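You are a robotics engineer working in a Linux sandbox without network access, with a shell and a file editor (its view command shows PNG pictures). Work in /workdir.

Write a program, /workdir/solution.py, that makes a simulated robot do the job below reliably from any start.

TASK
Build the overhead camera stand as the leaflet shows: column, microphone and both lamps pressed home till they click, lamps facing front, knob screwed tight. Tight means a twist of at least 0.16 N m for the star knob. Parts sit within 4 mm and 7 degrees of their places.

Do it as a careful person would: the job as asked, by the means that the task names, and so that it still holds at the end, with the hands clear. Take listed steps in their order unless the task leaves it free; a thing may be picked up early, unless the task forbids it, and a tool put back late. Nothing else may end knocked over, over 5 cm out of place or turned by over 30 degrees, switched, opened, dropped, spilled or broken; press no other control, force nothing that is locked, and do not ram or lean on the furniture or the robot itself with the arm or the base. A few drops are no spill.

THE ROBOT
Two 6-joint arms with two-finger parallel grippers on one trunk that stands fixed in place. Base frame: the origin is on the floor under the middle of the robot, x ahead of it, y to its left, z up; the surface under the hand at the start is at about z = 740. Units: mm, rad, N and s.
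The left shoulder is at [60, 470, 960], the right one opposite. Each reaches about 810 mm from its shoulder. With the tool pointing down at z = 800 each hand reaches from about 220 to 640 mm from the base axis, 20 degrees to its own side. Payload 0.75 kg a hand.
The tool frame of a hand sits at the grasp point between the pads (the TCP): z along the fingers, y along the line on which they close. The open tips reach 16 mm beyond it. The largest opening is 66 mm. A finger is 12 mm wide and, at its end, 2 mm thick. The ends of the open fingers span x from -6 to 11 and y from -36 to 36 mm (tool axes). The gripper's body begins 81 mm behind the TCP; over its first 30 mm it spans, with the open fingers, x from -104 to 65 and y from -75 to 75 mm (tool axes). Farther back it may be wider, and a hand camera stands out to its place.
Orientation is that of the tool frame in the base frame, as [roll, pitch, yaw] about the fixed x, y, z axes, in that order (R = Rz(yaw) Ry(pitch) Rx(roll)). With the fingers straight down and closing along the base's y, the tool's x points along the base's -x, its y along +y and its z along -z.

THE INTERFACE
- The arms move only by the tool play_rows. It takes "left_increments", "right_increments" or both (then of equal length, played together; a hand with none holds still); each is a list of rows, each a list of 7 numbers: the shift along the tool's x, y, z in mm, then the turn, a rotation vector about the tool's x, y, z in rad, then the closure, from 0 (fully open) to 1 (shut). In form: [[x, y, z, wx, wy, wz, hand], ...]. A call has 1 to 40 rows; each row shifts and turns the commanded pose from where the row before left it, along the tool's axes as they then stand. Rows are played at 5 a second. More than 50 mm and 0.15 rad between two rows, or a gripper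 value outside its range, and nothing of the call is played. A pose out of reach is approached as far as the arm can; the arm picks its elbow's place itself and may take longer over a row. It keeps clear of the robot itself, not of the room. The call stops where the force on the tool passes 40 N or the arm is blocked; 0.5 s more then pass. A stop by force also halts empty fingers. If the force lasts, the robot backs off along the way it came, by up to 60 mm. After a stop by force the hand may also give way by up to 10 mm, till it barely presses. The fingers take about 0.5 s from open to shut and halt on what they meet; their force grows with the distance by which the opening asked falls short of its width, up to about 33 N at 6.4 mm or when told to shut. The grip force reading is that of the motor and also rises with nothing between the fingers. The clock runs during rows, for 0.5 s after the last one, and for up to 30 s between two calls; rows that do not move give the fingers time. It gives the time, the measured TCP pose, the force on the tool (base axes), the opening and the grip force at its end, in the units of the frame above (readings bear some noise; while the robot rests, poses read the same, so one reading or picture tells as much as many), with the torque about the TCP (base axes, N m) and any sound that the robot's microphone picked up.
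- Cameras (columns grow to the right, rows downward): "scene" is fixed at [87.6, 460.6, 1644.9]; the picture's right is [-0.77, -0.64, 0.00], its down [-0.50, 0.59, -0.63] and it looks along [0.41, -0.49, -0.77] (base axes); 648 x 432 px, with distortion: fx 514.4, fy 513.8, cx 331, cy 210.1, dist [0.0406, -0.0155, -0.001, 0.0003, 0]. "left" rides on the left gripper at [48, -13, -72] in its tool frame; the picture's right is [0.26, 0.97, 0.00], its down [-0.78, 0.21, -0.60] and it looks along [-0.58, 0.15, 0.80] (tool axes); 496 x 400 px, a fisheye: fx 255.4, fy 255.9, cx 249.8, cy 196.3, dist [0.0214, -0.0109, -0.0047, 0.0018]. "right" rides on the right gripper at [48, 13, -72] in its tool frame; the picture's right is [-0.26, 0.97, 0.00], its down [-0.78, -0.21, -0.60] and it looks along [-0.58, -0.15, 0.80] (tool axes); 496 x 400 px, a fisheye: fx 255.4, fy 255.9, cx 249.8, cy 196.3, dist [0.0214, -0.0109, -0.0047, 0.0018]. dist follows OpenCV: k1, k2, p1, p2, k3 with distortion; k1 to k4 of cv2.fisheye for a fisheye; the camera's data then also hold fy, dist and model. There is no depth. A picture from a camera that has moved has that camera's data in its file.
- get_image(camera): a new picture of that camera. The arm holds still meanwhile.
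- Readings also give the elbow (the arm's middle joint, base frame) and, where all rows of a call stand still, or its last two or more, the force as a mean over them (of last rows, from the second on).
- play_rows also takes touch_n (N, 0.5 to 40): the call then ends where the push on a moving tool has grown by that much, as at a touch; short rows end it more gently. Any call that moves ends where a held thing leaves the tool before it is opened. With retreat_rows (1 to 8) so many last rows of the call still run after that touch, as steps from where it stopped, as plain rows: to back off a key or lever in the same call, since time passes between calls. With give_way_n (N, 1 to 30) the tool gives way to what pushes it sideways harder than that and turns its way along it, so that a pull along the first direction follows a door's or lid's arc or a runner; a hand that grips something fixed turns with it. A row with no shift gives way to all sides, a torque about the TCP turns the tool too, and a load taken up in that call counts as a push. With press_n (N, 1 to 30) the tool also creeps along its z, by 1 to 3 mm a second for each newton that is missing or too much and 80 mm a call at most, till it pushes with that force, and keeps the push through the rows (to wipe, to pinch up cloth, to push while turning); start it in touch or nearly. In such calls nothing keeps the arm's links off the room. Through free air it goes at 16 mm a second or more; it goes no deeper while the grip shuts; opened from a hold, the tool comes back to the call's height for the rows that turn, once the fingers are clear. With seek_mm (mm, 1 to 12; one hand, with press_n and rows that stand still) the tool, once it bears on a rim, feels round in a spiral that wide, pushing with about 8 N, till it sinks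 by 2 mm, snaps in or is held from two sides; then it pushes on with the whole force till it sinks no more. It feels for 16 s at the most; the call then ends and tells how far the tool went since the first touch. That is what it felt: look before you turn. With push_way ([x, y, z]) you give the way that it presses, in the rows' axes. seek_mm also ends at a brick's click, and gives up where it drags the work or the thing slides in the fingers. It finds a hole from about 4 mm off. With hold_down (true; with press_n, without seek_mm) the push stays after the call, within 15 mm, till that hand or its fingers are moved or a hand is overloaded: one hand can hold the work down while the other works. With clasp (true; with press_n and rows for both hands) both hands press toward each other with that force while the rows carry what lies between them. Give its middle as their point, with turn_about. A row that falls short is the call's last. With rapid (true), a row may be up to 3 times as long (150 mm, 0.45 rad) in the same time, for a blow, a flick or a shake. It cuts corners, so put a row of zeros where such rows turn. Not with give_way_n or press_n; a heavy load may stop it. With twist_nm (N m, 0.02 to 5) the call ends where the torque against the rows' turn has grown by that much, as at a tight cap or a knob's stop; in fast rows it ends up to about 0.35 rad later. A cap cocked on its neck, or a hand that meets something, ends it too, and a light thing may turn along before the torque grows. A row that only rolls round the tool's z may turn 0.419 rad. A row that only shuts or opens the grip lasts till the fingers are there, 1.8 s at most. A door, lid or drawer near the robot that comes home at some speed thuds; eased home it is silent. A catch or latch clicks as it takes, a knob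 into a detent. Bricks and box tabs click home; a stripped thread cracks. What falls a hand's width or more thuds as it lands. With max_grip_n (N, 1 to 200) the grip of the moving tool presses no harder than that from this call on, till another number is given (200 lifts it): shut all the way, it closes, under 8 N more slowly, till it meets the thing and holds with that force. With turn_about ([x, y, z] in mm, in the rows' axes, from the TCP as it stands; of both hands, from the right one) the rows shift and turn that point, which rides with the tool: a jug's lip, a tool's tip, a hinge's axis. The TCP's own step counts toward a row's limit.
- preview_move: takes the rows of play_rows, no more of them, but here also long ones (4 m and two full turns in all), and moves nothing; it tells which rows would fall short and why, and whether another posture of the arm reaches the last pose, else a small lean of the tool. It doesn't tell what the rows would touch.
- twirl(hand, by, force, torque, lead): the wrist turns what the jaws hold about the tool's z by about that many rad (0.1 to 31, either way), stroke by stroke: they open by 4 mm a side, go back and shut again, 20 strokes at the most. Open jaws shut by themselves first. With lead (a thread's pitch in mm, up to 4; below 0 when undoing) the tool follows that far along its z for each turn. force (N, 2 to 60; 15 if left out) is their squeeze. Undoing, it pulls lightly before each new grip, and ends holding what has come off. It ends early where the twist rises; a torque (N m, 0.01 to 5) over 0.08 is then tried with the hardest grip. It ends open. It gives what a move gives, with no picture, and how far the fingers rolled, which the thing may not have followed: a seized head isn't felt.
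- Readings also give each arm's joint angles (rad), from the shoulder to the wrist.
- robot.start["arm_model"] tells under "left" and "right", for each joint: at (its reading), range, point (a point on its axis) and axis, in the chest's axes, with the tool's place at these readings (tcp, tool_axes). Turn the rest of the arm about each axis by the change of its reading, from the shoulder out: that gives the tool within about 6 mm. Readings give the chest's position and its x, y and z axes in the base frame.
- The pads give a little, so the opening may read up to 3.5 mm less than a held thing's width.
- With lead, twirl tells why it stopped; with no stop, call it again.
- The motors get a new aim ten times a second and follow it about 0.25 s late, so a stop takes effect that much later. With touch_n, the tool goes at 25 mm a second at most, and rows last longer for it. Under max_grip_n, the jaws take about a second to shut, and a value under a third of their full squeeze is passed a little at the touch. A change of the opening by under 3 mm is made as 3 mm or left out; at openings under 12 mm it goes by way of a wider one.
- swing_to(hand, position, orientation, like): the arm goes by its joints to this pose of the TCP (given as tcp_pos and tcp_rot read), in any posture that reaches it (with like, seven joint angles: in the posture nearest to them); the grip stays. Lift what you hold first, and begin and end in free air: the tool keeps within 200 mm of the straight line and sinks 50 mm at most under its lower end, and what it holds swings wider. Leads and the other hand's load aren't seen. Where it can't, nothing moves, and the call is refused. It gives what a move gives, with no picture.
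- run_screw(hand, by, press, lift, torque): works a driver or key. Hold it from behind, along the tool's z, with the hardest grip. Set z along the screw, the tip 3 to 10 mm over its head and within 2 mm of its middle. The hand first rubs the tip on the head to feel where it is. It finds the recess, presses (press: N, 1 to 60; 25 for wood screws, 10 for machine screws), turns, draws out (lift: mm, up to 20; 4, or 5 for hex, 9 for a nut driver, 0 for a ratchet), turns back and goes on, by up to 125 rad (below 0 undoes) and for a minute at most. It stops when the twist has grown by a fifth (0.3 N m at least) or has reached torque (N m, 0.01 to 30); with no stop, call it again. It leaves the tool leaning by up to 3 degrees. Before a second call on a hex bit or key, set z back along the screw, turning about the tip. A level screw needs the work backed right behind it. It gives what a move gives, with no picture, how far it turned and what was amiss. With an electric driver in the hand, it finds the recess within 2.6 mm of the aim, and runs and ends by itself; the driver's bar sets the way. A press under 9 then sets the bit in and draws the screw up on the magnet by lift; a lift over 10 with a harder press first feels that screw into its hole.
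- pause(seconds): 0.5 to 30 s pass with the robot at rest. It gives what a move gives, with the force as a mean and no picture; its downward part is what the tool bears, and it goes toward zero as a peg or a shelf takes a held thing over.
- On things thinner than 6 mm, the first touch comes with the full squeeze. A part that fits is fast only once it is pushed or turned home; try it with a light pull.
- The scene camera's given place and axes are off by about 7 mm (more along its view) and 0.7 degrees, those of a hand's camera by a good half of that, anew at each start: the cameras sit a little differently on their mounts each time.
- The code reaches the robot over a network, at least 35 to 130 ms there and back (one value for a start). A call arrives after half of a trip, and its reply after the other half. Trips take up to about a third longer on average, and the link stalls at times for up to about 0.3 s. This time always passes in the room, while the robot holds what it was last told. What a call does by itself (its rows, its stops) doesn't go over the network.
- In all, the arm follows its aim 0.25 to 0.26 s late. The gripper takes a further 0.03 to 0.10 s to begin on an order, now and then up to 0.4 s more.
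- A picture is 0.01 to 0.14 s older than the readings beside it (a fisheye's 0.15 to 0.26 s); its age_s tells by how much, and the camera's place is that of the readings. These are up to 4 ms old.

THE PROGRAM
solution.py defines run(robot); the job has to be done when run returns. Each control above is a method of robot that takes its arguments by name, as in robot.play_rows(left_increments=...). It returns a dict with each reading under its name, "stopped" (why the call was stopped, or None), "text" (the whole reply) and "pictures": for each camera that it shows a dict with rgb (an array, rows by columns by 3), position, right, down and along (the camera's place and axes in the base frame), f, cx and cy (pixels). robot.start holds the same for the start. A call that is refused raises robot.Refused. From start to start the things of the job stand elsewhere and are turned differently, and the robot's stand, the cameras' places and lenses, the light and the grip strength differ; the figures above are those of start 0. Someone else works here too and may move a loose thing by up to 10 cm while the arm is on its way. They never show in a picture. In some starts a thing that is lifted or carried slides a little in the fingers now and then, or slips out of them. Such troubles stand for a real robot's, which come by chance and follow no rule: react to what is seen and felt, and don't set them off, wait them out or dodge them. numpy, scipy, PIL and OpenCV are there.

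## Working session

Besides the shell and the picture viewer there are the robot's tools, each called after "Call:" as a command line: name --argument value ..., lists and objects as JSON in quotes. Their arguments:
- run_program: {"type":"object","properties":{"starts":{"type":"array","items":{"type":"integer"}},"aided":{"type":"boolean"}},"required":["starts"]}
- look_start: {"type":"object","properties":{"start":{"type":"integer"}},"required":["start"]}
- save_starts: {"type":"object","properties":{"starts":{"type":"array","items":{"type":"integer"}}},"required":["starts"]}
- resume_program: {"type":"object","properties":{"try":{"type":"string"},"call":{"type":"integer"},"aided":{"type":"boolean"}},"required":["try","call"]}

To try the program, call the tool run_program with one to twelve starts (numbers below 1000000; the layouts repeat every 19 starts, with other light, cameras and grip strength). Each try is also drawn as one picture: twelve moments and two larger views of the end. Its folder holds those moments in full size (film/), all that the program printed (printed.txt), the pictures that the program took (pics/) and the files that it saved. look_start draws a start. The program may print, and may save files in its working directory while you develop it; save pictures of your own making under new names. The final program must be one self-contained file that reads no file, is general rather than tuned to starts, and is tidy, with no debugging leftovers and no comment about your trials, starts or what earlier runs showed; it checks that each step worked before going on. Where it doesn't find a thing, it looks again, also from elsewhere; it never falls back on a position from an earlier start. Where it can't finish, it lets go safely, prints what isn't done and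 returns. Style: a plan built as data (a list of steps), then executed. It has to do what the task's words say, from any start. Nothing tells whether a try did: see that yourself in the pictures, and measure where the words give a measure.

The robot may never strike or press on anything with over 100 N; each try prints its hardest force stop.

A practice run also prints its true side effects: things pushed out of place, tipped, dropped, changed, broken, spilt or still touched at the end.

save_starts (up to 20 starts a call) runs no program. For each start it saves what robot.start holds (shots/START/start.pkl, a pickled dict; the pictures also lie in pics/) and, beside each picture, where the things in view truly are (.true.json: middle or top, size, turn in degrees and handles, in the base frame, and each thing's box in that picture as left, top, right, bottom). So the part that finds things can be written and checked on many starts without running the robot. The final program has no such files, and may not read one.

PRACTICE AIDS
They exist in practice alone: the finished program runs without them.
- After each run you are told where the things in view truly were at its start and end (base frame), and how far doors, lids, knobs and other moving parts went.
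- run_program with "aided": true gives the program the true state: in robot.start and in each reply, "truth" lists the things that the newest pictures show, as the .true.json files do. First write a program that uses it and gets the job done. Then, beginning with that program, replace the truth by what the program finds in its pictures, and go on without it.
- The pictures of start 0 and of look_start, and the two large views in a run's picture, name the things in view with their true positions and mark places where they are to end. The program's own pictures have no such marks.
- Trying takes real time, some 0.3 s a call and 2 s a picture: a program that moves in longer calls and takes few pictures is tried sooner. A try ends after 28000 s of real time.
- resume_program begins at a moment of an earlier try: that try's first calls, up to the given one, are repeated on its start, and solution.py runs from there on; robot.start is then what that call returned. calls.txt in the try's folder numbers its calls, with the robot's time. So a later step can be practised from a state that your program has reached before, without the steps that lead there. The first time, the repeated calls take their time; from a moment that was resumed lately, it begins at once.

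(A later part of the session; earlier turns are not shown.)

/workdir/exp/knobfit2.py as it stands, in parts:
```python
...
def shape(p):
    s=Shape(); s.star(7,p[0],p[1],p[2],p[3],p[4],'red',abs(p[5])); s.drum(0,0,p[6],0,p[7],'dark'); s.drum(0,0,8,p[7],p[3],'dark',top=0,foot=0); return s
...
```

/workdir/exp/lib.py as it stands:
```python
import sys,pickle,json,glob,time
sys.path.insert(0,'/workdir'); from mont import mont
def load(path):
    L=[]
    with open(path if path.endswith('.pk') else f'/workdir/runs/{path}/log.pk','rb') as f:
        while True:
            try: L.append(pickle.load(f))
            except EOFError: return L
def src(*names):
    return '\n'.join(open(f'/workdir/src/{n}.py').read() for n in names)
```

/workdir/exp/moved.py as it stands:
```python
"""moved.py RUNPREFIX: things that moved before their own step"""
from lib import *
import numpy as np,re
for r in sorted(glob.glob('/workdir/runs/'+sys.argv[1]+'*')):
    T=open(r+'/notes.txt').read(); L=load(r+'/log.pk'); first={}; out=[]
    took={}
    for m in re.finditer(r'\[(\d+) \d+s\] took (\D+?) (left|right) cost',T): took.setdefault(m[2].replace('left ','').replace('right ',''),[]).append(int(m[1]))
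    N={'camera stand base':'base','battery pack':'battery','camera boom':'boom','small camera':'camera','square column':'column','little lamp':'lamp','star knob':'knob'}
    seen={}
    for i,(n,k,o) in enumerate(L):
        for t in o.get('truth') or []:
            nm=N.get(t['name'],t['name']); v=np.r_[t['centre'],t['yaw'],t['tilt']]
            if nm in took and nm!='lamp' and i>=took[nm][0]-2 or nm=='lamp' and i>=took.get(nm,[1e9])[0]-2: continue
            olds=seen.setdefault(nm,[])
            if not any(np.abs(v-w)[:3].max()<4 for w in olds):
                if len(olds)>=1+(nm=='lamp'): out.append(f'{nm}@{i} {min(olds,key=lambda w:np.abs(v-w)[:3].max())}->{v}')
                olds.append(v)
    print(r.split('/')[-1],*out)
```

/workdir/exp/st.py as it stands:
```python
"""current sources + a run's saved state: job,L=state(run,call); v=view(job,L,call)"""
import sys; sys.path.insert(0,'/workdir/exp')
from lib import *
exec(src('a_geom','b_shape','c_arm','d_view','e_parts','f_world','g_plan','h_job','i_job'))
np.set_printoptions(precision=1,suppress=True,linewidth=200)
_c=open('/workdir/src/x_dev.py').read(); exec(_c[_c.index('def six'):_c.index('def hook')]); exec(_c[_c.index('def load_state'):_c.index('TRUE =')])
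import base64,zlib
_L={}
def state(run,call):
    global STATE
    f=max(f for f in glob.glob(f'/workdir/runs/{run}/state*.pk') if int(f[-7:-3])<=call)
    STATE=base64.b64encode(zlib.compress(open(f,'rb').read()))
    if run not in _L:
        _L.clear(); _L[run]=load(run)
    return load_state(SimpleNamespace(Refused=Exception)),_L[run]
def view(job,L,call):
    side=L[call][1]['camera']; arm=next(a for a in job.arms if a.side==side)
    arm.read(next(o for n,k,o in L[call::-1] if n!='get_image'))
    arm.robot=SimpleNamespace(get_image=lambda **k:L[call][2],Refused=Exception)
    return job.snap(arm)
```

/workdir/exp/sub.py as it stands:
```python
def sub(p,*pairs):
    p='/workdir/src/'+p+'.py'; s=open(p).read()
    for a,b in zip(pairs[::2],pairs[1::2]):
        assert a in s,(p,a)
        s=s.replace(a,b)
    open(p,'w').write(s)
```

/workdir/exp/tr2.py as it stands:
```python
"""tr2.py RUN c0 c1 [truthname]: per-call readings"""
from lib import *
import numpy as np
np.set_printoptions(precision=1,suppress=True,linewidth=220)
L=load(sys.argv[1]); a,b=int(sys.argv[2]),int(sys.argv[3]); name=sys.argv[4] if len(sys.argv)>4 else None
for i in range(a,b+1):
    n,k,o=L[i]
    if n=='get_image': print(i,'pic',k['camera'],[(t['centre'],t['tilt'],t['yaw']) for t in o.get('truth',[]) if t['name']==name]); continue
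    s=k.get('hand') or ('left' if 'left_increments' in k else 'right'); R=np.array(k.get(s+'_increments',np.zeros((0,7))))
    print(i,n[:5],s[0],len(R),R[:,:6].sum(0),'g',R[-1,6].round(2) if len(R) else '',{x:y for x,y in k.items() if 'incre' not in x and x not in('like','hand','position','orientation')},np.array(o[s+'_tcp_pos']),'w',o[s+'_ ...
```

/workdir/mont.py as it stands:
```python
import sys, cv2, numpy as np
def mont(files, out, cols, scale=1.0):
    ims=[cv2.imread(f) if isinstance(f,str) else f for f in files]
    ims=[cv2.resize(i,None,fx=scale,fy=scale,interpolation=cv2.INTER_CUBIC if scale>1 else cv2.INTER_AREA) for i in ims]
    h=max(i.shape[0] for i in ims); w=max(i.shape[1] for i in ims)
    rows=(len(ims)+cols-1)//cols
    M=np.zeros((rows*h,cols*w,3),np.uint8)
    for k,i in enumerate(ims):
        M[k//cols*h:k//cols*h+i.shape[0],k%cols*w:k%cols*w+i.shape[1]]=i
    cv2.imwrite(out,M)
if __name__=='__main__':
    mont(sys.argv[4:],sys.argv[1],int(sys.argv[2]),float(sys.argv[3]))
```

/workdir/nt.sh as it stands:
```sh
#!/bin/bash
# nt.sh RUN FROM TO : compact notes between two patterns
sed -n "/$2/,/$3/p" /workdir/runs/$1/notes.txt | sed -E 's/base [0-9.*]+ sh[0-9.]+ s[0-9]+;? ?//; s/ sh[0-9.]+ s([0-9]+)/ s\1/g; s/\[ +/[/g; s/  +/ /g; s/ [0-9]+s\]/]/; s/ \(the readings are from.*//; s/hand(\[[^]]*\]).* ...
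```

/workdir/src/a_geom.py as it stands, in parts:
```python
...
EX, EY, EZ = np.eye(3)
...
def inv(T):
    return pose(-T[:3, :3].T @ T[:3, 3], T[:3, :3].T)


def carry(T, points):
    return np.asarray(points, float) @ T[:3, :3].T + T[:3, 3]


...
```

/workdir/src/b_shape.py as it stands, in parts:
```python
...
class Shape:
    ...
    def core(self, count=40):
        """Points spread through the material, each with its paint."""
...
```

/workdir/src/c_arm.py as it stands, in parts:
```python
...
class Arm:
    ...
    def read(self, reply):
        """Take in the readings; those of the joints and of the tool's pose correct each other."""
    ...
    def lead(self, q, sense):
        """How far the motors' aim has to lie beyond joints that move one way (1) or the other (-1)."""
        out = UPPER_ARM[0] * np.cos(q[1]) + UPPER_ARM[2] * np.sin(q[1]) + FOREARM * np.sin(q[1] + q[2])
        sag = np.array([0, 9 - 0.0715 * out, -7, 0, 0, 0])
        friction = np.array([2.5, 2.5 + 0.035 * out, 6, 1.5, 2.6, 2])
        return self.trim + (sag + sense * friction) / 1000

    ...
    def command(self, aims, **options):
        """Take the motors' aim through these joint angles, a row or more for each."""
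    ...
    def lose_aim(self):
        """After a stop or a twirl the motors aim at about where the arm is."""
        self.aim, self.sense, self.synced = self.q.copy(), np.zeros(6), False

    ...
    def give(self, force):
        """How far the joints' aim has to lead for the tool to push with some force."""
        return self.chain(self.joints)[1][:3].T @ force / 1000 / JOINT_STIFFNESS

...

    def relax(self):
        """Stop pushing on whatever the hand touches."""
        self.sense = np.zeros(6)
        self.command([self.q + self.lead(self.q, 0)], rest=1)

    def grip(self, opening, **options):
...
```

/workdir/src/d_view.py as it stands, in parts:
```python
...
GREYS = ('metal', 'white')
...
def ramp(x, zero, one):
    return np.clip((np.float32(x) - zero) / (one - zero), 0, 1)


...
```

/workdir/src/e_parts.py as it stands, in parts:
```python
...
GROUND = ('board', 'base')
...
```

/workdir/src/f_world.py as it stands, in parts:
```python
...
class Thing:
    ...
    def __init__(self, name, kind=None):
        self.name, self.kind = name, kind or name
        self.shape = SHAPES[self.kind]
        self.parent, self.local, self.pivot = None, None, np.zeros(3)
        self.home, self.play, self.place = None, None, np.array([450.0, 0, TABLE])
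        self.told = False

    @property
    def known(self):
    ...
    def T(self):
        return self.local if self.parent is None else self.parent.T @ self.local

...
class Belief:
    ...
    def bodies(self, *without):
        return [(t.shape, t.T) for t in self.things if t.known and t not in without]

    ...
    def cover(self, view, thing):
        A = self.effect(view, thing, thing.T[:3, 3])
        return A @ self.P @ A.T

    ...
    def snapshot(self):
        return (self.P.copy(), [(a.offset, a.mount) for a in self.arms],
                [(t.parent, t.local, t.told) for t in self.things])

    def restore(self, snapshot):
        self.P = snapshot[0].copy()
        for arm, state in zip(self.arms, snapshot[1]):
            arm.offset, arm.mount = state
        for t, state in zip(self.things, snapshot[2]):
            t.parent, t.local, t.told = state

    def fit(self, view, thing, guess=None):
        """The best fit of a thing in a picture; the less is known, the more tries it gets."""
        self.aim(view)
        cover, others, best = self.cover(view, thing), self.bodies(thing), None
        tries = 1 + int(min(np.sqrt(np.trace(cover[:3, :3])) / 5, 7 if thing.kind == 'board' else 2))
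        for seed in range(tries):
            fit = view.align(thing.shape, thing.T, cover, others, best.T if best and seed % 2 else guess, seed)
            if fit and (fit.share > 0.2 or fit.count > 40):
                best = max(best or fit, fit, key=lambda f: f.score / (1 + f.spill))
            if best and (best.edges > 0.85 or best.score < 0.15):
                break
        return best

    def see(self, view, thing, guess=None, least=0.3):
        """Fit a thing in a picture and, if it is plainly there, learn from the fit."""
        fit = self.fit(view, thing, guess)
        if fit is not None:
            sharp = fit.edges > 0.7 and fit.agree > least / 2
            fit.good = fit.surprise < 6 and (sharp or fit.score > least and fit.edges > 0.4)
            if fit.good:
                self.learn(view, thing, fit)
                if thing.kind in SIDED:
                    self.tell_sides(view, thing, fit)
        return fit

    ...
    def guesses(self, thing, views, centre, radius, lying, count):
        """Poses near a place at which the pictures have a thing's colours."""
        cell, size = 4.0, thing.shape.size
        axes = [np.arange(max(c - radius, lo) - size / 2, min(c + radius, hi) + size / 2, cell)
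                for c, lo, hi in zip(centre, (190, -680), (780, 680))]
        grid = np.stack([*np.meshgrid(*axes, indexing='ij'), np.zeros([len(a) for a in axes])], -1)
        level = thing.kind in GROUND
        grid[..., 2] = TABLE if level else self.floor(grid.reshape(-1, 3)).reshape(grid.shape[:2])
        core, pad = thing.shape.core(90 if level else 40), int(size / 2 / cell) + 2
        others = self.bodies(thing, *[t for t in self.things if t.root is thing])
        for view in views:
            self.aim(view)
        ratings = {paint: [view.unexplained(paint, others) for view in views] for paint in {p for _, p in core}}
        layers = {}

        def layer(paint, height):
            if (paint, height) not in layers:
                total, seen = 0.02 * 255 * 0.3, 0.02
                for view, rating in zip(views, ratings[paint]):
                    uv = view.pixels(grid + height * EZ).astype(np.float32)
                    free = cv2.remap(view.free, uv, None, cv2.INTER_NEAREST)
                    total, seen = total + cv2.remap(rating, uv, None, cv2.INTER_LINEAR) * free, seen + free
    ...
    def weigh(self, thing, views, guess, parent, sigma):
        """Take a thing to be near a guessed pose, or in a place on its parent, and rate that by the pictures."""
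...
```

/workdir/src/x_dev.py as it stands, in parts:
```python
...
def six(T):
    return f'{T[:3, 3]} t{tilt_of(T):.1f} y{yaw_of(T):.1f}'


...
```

```bash
cd /workdir/exp; sed -i "s/v=np.r_\[t\['centre'\],t\['yaw'\],t\['tilt'\]\]/v=np.r_[t['centre'],t.get('yaw',0),t.get('tilt',0)]/" moved.py; python3 moved.py 01[45]; cd ..;  ./nt.sh 015_start29 '== new base' '== do_fit battery' 220;  ./nt.sh 015_start7 '== do_fit battery' '== do_fit column' 200;
```

```text
014_start0
014_start17
014_start2 lamp@157 [371. 216. 776. -80.   0.]->[421. 184. 776. -81.   0.] lamp@158 [421. 184. 776. -81.   0.]->[427. 181. 776. -81.   0.]
014_start9
015_start14
015_start19
015_start20
015_start23 microphone@322 [ 451. -364.  768.  173.   85.]->[ 450. -368.  768. -114.   84.]
015_start27
015_start29 microphone@339 [ 515. -333.  768.  163.   85.]->[ 514. -337.  768. -123.   84.]
015_start37
015_start7 microphone@93 [ 419. -417.  768.  -27.   85.]->[ 417. -421.  768. -101.   84.]
[22] == new base cpu 7
[25] look r stand 0.83; base 0.83*0.98 s3
[28] look r stand 0.83; base 0.83*0.98 s2
[30] took base right cost 1.9 w39.6 c[0 20 36] open55.6 lean 40/40 read w39.9 [542.9 -10.8 740.1] t0.0 y-107.5
[31] do_site short [-25. 25.4 2.3] F [19.1 -4.9 0.1]
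[32] do_site short [-10.5 12.1 3.2] F [4.1 -21.6 4.3]
[33] do_site short [-10.2 11.8 3.1] F [15.1 -13.2 -0.8]
[38] look r stand 0.84; base 0.84*0.99 s1
[40] look r stand 0.86; base 0.86*0.99 s1
[43] look r stand 0.86; base 0.86*1.00 s1
[45] took base right cost 1.1 w39.6 c[0 20 36] open55.6 lean 32/32 read w39.9 [477.4 3.8 740.1] t0.1 y-100.3
[46] < play_rows stopped in row 12 (right hand): the arm was blocked; the commanded pose is now the measured one
[46] do_site short [-41.2 32.9 1.1] F [-4.5 -4.4 1.2]
[51] look r stand 0.87; base 0.87*0.96 s1
[54] look r stand 0.87; base 0.87*0.99 s0
[57] look r stand 0.84; base 0.84*1.00 s1
[59] took base right cost 0.7 w39.6 c[0 20 36] open55.6 lean 24/24 read w39.9 [446.1 5.8 740.1] t0.0 y-98.9
[60] < play_rows stopped in row 9 (right hand): the arm was blocked; the commanded pose is now the measured one
[60] do_site short [-58.3 43.8 0.4] F [-2.6 -4.3 3. ]
[65] look r stand 0.86; base 0.86*0.96 s0
[68] look r stand 0.87; base 0.87*0.97 s1
[71] look r stand 0.83; base 0.83*0.99 s0
[73] took base right cost 0.7 w39.6 c[0 20 36] open55.6 lean 24/24 read w39.9 [438.3 8.5 740.1] t0.0 y-98.0
[74] < play_rows stopped in row 11 (right hand): the arm was blocked; the commanded pose is now the measured one
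[74] do_site short [-45.8 31.4 1.1] F [-5.5 -7.7 2.6]
[79] look r stand 0.85; base 0.85*0.99 s0
[82] look r stand 0.87; base 0.87*0.97 s0
[85] look r stand 0.82; base 0.82*0.98 s0
[87] took base right cost 0.7 w39.6 c[0 20 36] open55.6 lean 24/24 read w39.9 [413. 13.9 740. ] t0.0 y-95.9
[88] do_site short [-34.5 28.2 1.1] F [1.1 -27.3 6.2]
[89] < play_rows stopped in row 5 (right hand): the arm was blocked; the commanded pose is now the measured one
[89] do_site short [-33.2 26.2 1.5] F [1.1 -27.3 6.2]
[94] look r stand 0.86; base 0.86*0.97 s0
[97] look r stand 0.86; base 0.86*0.98 s0
[100] look r stand 0.84; base 0.84*0.99 s0
[102] took base right cost 0.7 w39.6 c[0 20 36] open55.6 lean 24/24 read w39.9 [410.7 22.8 740. ] t0.0 y-93.5
[103] do_site short [-33.1 25.4 1.1] F [5.3 -24.2 4. ]
[104] < play_rows stopped in row 5 (right hand): the arm was blocked; the commanded pose is now the measured one
[104] do_site short [-30.6 23.8 1.4] F [5.3 -24.2 4. ]
[109] look r stand 0.86; base 0.86*0.99 s1
[109] base at [405.9 32.7 739.9] t0.0 y-93.8 [11.]
[109] == do_fit battery cpu 28
[85] == do_fit battery cpu 26
[88] look r battery 0.72*0.80 s1
[91] look r battery 0.73*0.77 s1
[93] took battery right cost 0.4 w22 c[0 0 56] open38 lean 0/0 read w21.2 [499.1 -439.7 743.1] t0.3 y-90.1
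[94] do_fit short [1.5 0.4 3.9] F [-0.3 0.1 -3.5]
[95] look r battery 0.74*0.84 s1 h[2.3 -0.1 9.4]
[97] look r stand 0.82; battery 0.75*0.85 s2 miss[1.2 -1.2 30.6] t1.4 y-1.7 ERR[1.1 -0.7 6.1] tt0/0 h[4.1 1.4 8.6]; base 0.82*0.99 s1
[99] look r stand 0.83; battery 0.72*0.89 s2 miss[3.3 -3.3 17.7] t5.1 y1.3 ERR[1.7 -2.4 1. ] tt1/0 h[3.8 1.1 13.8]; base 0.83*0.95 s0
[101] look r stand 0.86; battery 0.73*0.83 s2 miss[2.7 -2.6 24.7] t1.9 y0.0 ERR[3. -3.9 5.2] tt3/0 h[4. 2.6 9.8]; base 0.86*0.97 s1
[103] look r stand 0.86; battery 0.69*0.81 s1 miss[4.2 -2.9 21.9] t4.7 y0.1 ERR[3.9 -4.3 3.3] tt5/0 h[4.3 2.1 11. ]; base 0.86*1.00 s1
[104] run short [2.7 -1.9 -9.6] F [-7.7 -7.4 22.7] miss [-3.1 -2.8 19.5]
[105] stir short [1.1 1.4 0.5] F [-0.8 -2.3 11.6] miss [-1.5 -4.1 19.1]
[106] stir short [0.9 1.2 0.2] F [0.3 -1.1 13.1] miss [-0. -5.2 18.9]
[108] look r stand 0.87; battery 0.73*0.89 s2 miss[-4.8 -2.8 16.1] t3.5 y-0.7 ERR[1. -1.4 -0.5] tt8/0 h[2.5 0.5 14.5]; base 0.87*0.98 s1
[109] rise short [0.5 1.1 1.7] F [-0.2 -0.1 -3.9] miss [-3.4 -3.4 21.3]
[111] look r stand 0.86; battery 0.76*0.93 s1 miss[-1.6 2.9 23.1] t3.0 y0.6 ERR[-0.7 -0.1 -1.4] tt5/0 h[1.4 -0.2 15.8]; base 0.86*1.00 s0
[113] look r stand 0.84; battery 0.75*0.93 s0 miss[-0.8 -0.1 23.9] t0.4 y0.4 ERR[-1.1 -0.7 -0.5] tt2/0 h[1.4 -0.3 15.9]; base 0.84*0.97 s2
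[114] run short [-0.2 -0.6 -0.8] F [-2. 0.7 2.6] miss [-0.9 -0.1 10.8]
[115] sink short [0.3 0.4 1.3] F [-0.3 -0.4 1. ] miss [-0.2 -0.7 -0.4]
[117] look r stand 0.86; battery 0.71*0.93 s0 miss[1.7 -0.3 0. ] t1.1 y-0.3 ERR[-0.5 0.1 -0.4] tt2/0 h[2. -0.1 15.1]; base 0.86*0.98 s1
[122] look r stand 0.81; base 0.82*0.95 s1
[122] choose battery 0.72 at[-0.3 -0.4 -1.5] t1.2 y0.1
[122] == do_fit column cpu 30
```

```bash
cd /workdir; for r in 19 27 7; do ./nt.sh 015_start$r '== do_fit right lamp' '== do_press right' 175; done
```

```text
[198] == do_fit right lamp cpu 29
[200] look l right lamp NONE
[200] SEARCH right lamp
[202] look l stand 0.81
[204] look l stand 0.61
[204] choose right lamp 0.79 [461.4 268.7 758.4] t0.7 y-88.2
[207] look l right lamp 0.97*0.97 s1
[210] look l right lamp 0.98*0.99 s1
[212] took right lamp left cost 7.0 w28 c[0 0 22] open44 lean 24/23 read w26.7 [461.4 268.7 758.2] t0.8 y-88.1
[213] do_fit short [0.6 -0.2 1.8] F [-0.8 -0.1 -2.8]
[214] look l right lamp 0.99*0.99 s0 h[3.5 0.1 9. ]
[217] look l stand 0.77; right lamp 0.95*0.98 s0 miss[2.7 -1.3 17.5] t2.3 y-0.2 ERR[-0. -0.3 -1.8] tt2/2 h[3.4 0.1 9. ]; lamp bar 0.75*0.87 s1
[219] look l stand 0.73; right lamp 0.94*0.98 s0 miss[-1.7 -0.4 12.2] t0.2 y0.6 ERR[-0.8 -1.9 -1.4] tt2/0 h[3.4 0.2 9. ]; lamp bar 0.70*0.89 s2
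[220] run short [1.4 -1.1 -1. ] F [-1.5 1.8 3.8] miss [-1.3 -1.4 1. ]
[222] look l stand 0.78; right lamp 0.97*0.98 s0 miss[-1.4 -0.4 2.3] t1.4 y0.9 ERR[-1.3 -0.8 -2.7] tt2/0 h[3.4 0.2 9. ]; lamp bar 0.77*0.83 s2
[227] look l stand 0.79; lamp bar 0.77*0.97 s1
[227] choose right lamp 0.89 at[-0.4 -0.3 0.2] t0.5 y1.3
[227] == do_press right lamp cpu 47
[197] == do_fit right lamp cpu 41
[199] look l stand 0.76; right lamp 0.90*0.97 s1
[202] look l stand 0.61; right lamp 0.90*0.98 s0
[204] took right lamp left cost 0.8 w36 c[0 0 22] open52 lean 16/16 read w34.8 [380.8 226.7 757.1] t0.3 y-87.6
[205] do_fit short [0.5 -1.1 2.5] F [-0.3 0.5 -3. ]
[206] look l stand 0.70; right lamp 0.90*0.97 s1 h[2.8 0.1 8.5]
[208] look l stand 0.71; right lamp 0.88*0.98 s0 miss[0.7 -2.2 17.6] t1.8 y-0.8 ERR[0.5 0. -0.9] tt1/2 h[2.9 0.1 8.4]; lamp bar 0.75*0.91 s2
[210] look l stand 0.70; right lamp 0.88*0.98 s0 miss[-0.5 -0.4 14.3] t0.2 y0.2 ERR[0.1 -0.1 -0.1] tt2/2 h[2.9 0.1 8.3]; lamp bar 0.74*0.88 s1
[211] run short [0.1 -0.6 -2. ] F [0.1 -1. 2.5] miss [-0.3 -0.1 2. ]
[213] look l stand 0.74; right lamp 0.84*0.98 s0 miss[-0.9 -0.3 6.4] t4.3 y0.2 ERR[0.2 -1.1 -0.1] tt3/2 h[2.9 0.1 8.3]; lamp bar 0.75*0.87 s1
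[214] rise short [0.1 -0.1 -0.2] F [-0.1 0.2 -2.8] miss [-1.1 -0.4 13.5]
[216] look l stand 0.70; right lamp 0.83*0.98 s0 miss[0.2 -1.1 7.2] t3.6 y0.0 ERR[0.1 -0.6 -0.3] tt2/2 h[2.9 0.1 8.3]; lamp bar 0.72*0.85 s1
[218] look l stand 0.73; right lamp 0.90*0.98 s0 miss[-0.8 1.7 16.3] t1.1 y1.6 ERR[0.1 -1. -0.5] tt2/1 h[2.9 0.1 8.3]; lamp bar 0.77*0.87 s1
[219] run short [-0.2 0.5 0.2] F [-0. 0.8 1.7] miss [0.5 0.3 -0.2]
[221] look l stand 0.71; right lamp 0.86*0.98 s0 miss[0.5 -0.5 1.9] t0.5 y-1.3 ERR[-0.1 -1.5 -0.2] tt1/1 h[3. 0.1 8.2]; lamp bar 0.72*0.92 s1
[226] look l stand 0.74; lamp bar 0.71*0.91 s1
[226] choose right lamp 0.77 at[-0.2 -0. 0.5] t0.9 y-2.0
[226] == do_press right lamp cpu 47
[239] == do_fit right lamp cpu 43
[242] look r right lamp 0.86*0.97 s0
[245] look r right lamp 0.85*0.96 s0
[247] took right lamp right cost 2.2 w28 c[0 0 22] open44 lean 24/23 read w26.8 [378. 98.5 757.3] t0.5 y-92.5
[248] do_fit short [-0.9 -0.2 -1. ] F [2.5 4.1 -2.5]
[249] look r right lamp 0.90*0.98 s1 h[3.5 0.2 9.3]
[251] look r stand 0.74; right lamp 0.90*0.98 s0 miss[0.2 1.8 18.4] t0.1 y-0.4 ERR[0.4 -0.3 0.4] tt1/2 h[3.5 0.2 9.2]; lamp bar 0.73*0.44 s2
[253] look r stand 0.72; right lamp 0.87*0.97 s0 miss[0.1 -0.4 12.9] t0.3 y0.0 ERR[0.3 0.4 0.1] tt1/2 h[3.5 0.2 9.1]; lamp bar 0.82*0.42 s1
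[254] run short [-0.4 -0.1 -2.6] F [-0.5 -2. 7.5] miss [-0.1 0.4 2.6]
[256] look r stand 0.79; right lamp 0.84*0.98 s0 miss[-0.1 0.5 6.2] t2.5 y0.4 ERR[-0.4 -0.1 0. ] tt1/2 h[3.5 0.2 9.2]; lamp bar 0.90*0.46 s1
[257] rise short [0.3 -0.3 1.3] F [0.2 0.3 -3. ] miss [-0.4 -0.1 12. ]
[259] look r stand 0.80; right lamp 0.84*0.97 s0 miss[-0.2 0.2 7.2] t2.4 y0.5 ERR[-0.2 -0.6 0.6] tt3/1 h[3.5 0.2 9.2]; lamp bar 0.90*0.48 s1
[261] look r stand 0.77; right lamp 0.85*0.97 s0 miss[-0.3 -0.9 10.7] t0.2 y-0.1 ERR[-0.3 -0.7 0.4] tt0/1 h[3.5 0.2 9.2]; lamp bar 0.91*0.40 s1
[262] run short [-1.5 0.4 -2. ] F [0.7 -0.1 2.4] miss [0.2 1.6 2. ]
[264] look r stand 0.80; right lamp 0.83*0.99 s0 miss[0.2 0.7 6. ] t2.0 y-0.5 ERR[-0.2 -0.4 0.4] tt1/1 h[3.5 0.2 9.2]; lamp bar 0.91*0.43 s0
[265] rise short [0.3 0.6 -0.2] F [0.5 1. -3. ] miss [0.6 0.4 13.2]
[267] look r stand 0.80; right lamp 0.85*0.98 s0 miss[3.8 -0.4 8.7] t2.4 y0.1 ERR[0.5 -0.6 -0.1] tt2/2 h[3.4 0.2 9.2]; lamp bar 0.95*0.57 s2
[269] look r stand 0.80; right lamp 0.89*0.98 s0 miss[3.7 1.7 13.1] t0.3 y-0.1 ERR[-0.5 -0.5 0.5] tt0/2 h[3.5 0.2 9.2]; lamp bar 0.94*0.50 s0
[270] run short [0. -1.2 -1.7] F [0.4 1. 1.7] miss [1.2 -0. 1.7]
[272] look r stand 0.76; right lamp 0.84*0.98 s0 miss[1.4 0.1 1.4] t0.4 y0.0 ERR[0.6 -0.3 -0. ] tt0/2 h[3.5 0.2 9.2]; lamp bar 0.61*0.59 s1
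[277] look r stand 0.75; lamp bar 0.63*0.70 s1
[277] choose right lamp 0.73 at[0.1 0.3 -2. ] t1.5 y0.5
[277] == do_press right lamp cpu 48
```

```bash
cd /workdir; for r in 14 19 20 23 7 27 29 37; do echo -n "$r: "; awk '/== /{on=($0~/do_press/); if(on) printf " | %s", $5 substr($6,1,1)} on&&/do_press short/{match($0,/F \[[^]]*\]/); s=substr($0,RSTART+3,RLENGTH-4); n=split(s,a," "); printf " %.0f", a[n]} on&&/snap/{printf " *"} on&&/stopped/{printf " STOP"}' runs/015_start$r/notes.txt; echo; done; ./nt.sh 015_start23 '== do_press right' '== do_fit long' 250; cd exp; python3 tr2.py 015_start23 254 259 'lamp bar' | cut -c1-200
```

```text
14:  | columnc * 35 | leftl * 16 | rightl 17 * 28
19:  | columnc 19 * 27 | leftl 20 * 29 | rightl * 13 | microphonec * 19
20:  | columnc * 20 | leftl * 18 | rightl 16 * 23 | microphonec * 15
23:  | columnc * 21 | leftl 19 * 27 | rightl 14 22 * STOP 37 | microphonec 16 * 28
7:  | columnc * 20 | leftl * 19 | rightl 13 * 17 | microphonec 14 * 27
27:  | columnc 22 * 32 | leftl 18 * 26 | rightl * 17 | microphonec 16 * 22
29:  | columnc * 19 | leftl * 17 | rightl * 13
37:  | columnc 20 * 31 | leftl * 16 | rightl * 18 | microphonec 15 * 30
[251] == do_press right lamp cpu 66
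[253] look r stand 0.73; right lamp 0.79*0.95 s2 miss[-0.6 -0.1 0.8] t0.7 y1.1 ERR[0.3 1. -0.4] tt0/0
[256] do_press short [-4.9 -4. -13.3] F [0.7 0. 13.9]
[257] do_press short [-7.9 -7.9 -24.1] F [3.4 2.5 21.6]
[258] < play_rows heard: snap stopped in row 5 (right hand): the force on the tool passed its limit at 40 N
[258] do_press short [-13.2 -11.4 -33.5] F [9. 6. 36.7]
[262] look r stand 0.75; lamp bar 0.74*0.96 s1
[262] choose right lamp 0.67 at[-0.5 0.2 -0.9] t0.8 y1.1
[262] == do_fit long spacer cpu 67
254 play_ r 3 [0. 0. 0. 0. 0. 0.] g 1.0 {} [ 366.2 -136.5  904.7] w 0.0 F [-0.5 -1.   1.4]   [([367.0, -61.0, 827.0], 0, -90.0)]
255 play_ r 7 [-1.6  0.2 22.4 -0.   0.  -0. ] g 1.0 {} [ 367.  -134.5  885.7] w 0.0 F [-0.4 -0.1  0.4]   [([367.0, -61.0, 827.0], 0, -90.0)]
256 play_ r 8 [ 6.5 -0.5 21.5 -0.   0.   0. ] g 1.0 {} [ 368.5 -135.5  877.3] w 0.0 F [ 0.8 -0.2 14.3]   [([366.0, -61.0, 827.0], 2, -90.0)]
257 play_ r 5 [ 5.   4.  11.4 -0.   0.  -0. ] g 1.0 {} [ 367.6 -135.7  876.9] w 0.0 F [ 2.7  2.4 20.6]   [([366.0, -61.0, 827.0], 2, -90.0)]
258 play_ r 5 [ 4.1  1.2 10.1 -0.   0.  -0. ] g 1.0 {} [ 369.4 -136.3  876.7] w 0.1 F [-0.9 -1.8  1.5] snap stopped in row 5 (right hand): the force on the to [([366.0, -61.0, 827.0], 2, -90.0)]
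259 play_ r 2 [ -3.4  -0.2 -11.5   0.   -0.    0. ] g 1.0 {} [ 369.4 -135.7  877.5] w 0.0 F [-0.5 -1.1 -0.4]   [([366.0, -61.0, 827.0], 2, -90.0)]
```

```bash
cd /workdir; python3 mont.py /tmp/m.png 2 0.9 runs/015_start14/v0020.jpg runs/015_start14/v0022.jpg runs/015_start14/v0412.jpg runs/015_start14/v0414.jpg; grep -h '^\[2[02] .*look l' runs/015*/notes.txt | cut -c1-60 | tr '\n' ';'
```

```text
[20 42s] look l ;[22 46s] look l stand 0.42;[20 40s] look l ;[22 44s] look l stand 0.66;[20 40s] look l ;[22 44s] look l stand 0.78;[20 39s] look l ;[22 43s] look l stand 0.71;[20 40s] look l ;[22 44s] look l stand 0.65;[20 39s] look l ;[22 43s] look l stand 0.74;[20 41s] look l ;[22 45s] look l stand 0.70;[20 40s] look l ;[22 45s] look l stand 0.69;
```

View /tmp/m.png

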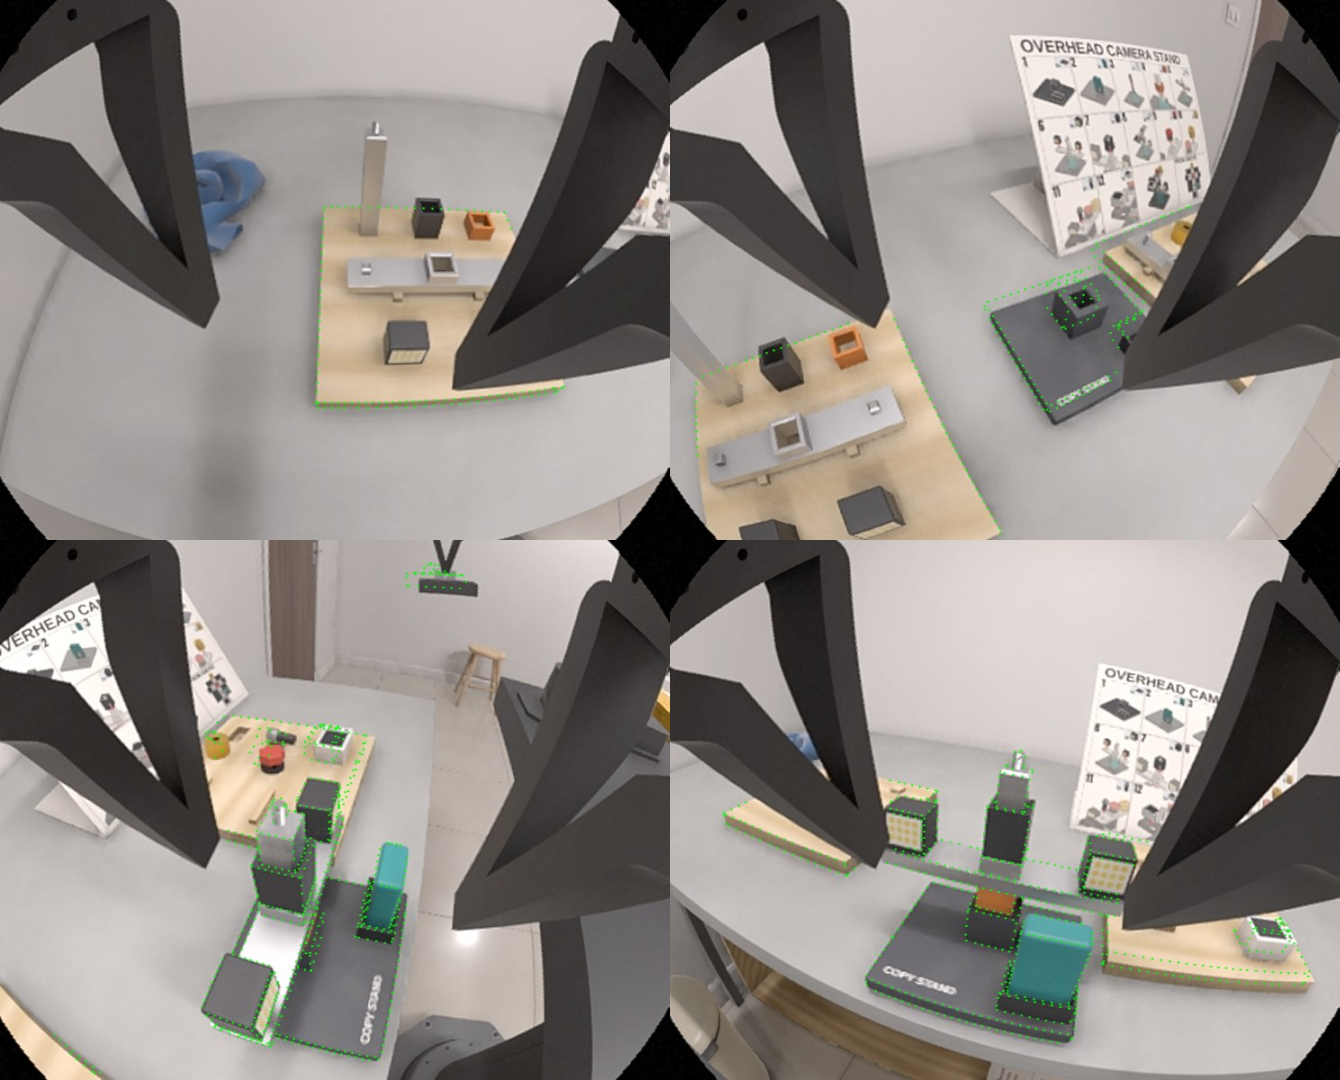

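```bash
cd /workdir/exp; cat > t21.py <<'EOF'
from st import *
job,L=state('015_start14',452)
r=job.arms[1]; r.read(L[411][2])
V=[view(job,L,c) for c in (412,414)]
b=job.base; print(six(b.T))
G=job.guesses(b,V,b.T[:2,3],150,False,5)
for g in G+[b.T]:
    s=job.snapshot(); w=job.weigh(b,V,g,None,None); print(six(g),'->',six(b.T),round(w,2)); job.restore(s)
for v in V:
    f=job.fit(v,b); print(f.edges,f.agree,f.spill,f.share,f.count)
EOF
python3 t21.py
```

```text
[370.  -40.9 740.1] t0.2 y-89.1
[374.6 -40.4 740. ] t0.0 y95.0 -> [368.5 -33.5 740. ] t0.0 y91.1 0.16
[394.6 -64.4 740. ] t0.0 y165.0 -> [394.6 -64.4 740. ] t0.0 y165.0 0.06
[402.6 -56.4 740. ] t0.0 y150.0 -> [402.6 -56.4 740. ] t0.0 y150.0 0.06
[382.6 -40.4 740. ] t0.0 y180.0 -> [382.6 -40.4 740. ] t0.0 y180.0 0.16
[202.6  87.6 740. ] t0.0 y-85.0 -> [202.6  87.6 740. ] t0.0 y-85.0 0.0
[370.  -40.9 740.1] t0.2 y-89.1 -> [369.4 -43.1 740.2] t0.3 y-89.3 0.48
0.7611991741975999 0.9453934998656998 0.294010206822455 0.5608051439753985 173.2
0.7299423811895912 0.9483511586452763 0.6398172905525846 0.695995145631068 201.90000000000003
```

```bash
cd /workdir/exp; cat > /tmp/e.py <<'EOF'
from sub import sub
sub('c_arm',
'''    def relax(self):
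        """Stop pushing on whatever the hand touches."""
        self.sense = np.zeros(6)
        self.command([self.q + self.lead(self.q, 0)], rest=1)
''','''    def bear(self, force):
        """Bear down on whatever the hand touches; with no force, stop pushing on it."""
        push = self.give(-force * EZ)
        self.sense = np.sign(push) * [0, 1, 1, 0, 0, 0]
        self.command([self.q + self.lead(self.q, self.sense) + push], rest=1)
''',
'''"""After a stop or a twirl the motors aim at about where the arm is."""''','''"""After a stop the motors aim at about where the arm is."""''')
sub('f_world',
'''        tries = 1 + int(min(np.sqrt(np.trace(cover[:3, :3])) / 5, 7 if thing.kind == 'board' else 2))
        for seed in range(tries):
''','''        doubt = np.sqrt(np.trace(cover[:3, :3]))
        for seed in range(1 + int(min(doubt / 4, 7 if thing.kind in GROUND else 2))):
''',
'''            if fit and (fit.share > 0.2 or fit.count > 40):
''','''            if fit and (fit.share > 0.2 or fit.count > 40):
                fit.doubt = doubt
''',
'''        """Fit a thing in a picture and, if it is plainly there, learn from the fit."""''',
'''        """Fit a thing in a picture and learn from the fit if it is good; the wider the doubt, the better it must be."""''',
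'''            fit.good = fit.surprise < 6 and (sharp or fit.score > least and fit.edges > 0.4)
''','''            fair = fit.score > least and fit.edges > 0.4 + 0.6 * (least - 0.1) * ramp(fit.doubt, 4, 10) * (least > 0.2)
            fit.good = fit.surprise < 6 and (sharp or fair)
''',
'''        core, pad = thing.shape.core(90 if level else 40), int(size / 2 / cell) + 2
        others = self.bodies(thing, *[t for t in self.things if t.root is thing])
''','''        core, pad = thing.shape.core(90 if level else 40), int(size / 2 / cell) + 2
        riders = [t for t in self.things if t.root is thing and t is not thing]
        core += [(carry(inv(thing.T) @ t.T, point), paint) for t in riders if t.kind != 'boom' and t.kind != 'camera'
                 for point, paint in t.shape.core(20) if paint not in GREYS]
        others = self.bodies(thing, *riders)
''',
'''        self.told = False

''','''        self.told, self.origin = False, None

''')
EOF
echo
```

```text
(no output)
```

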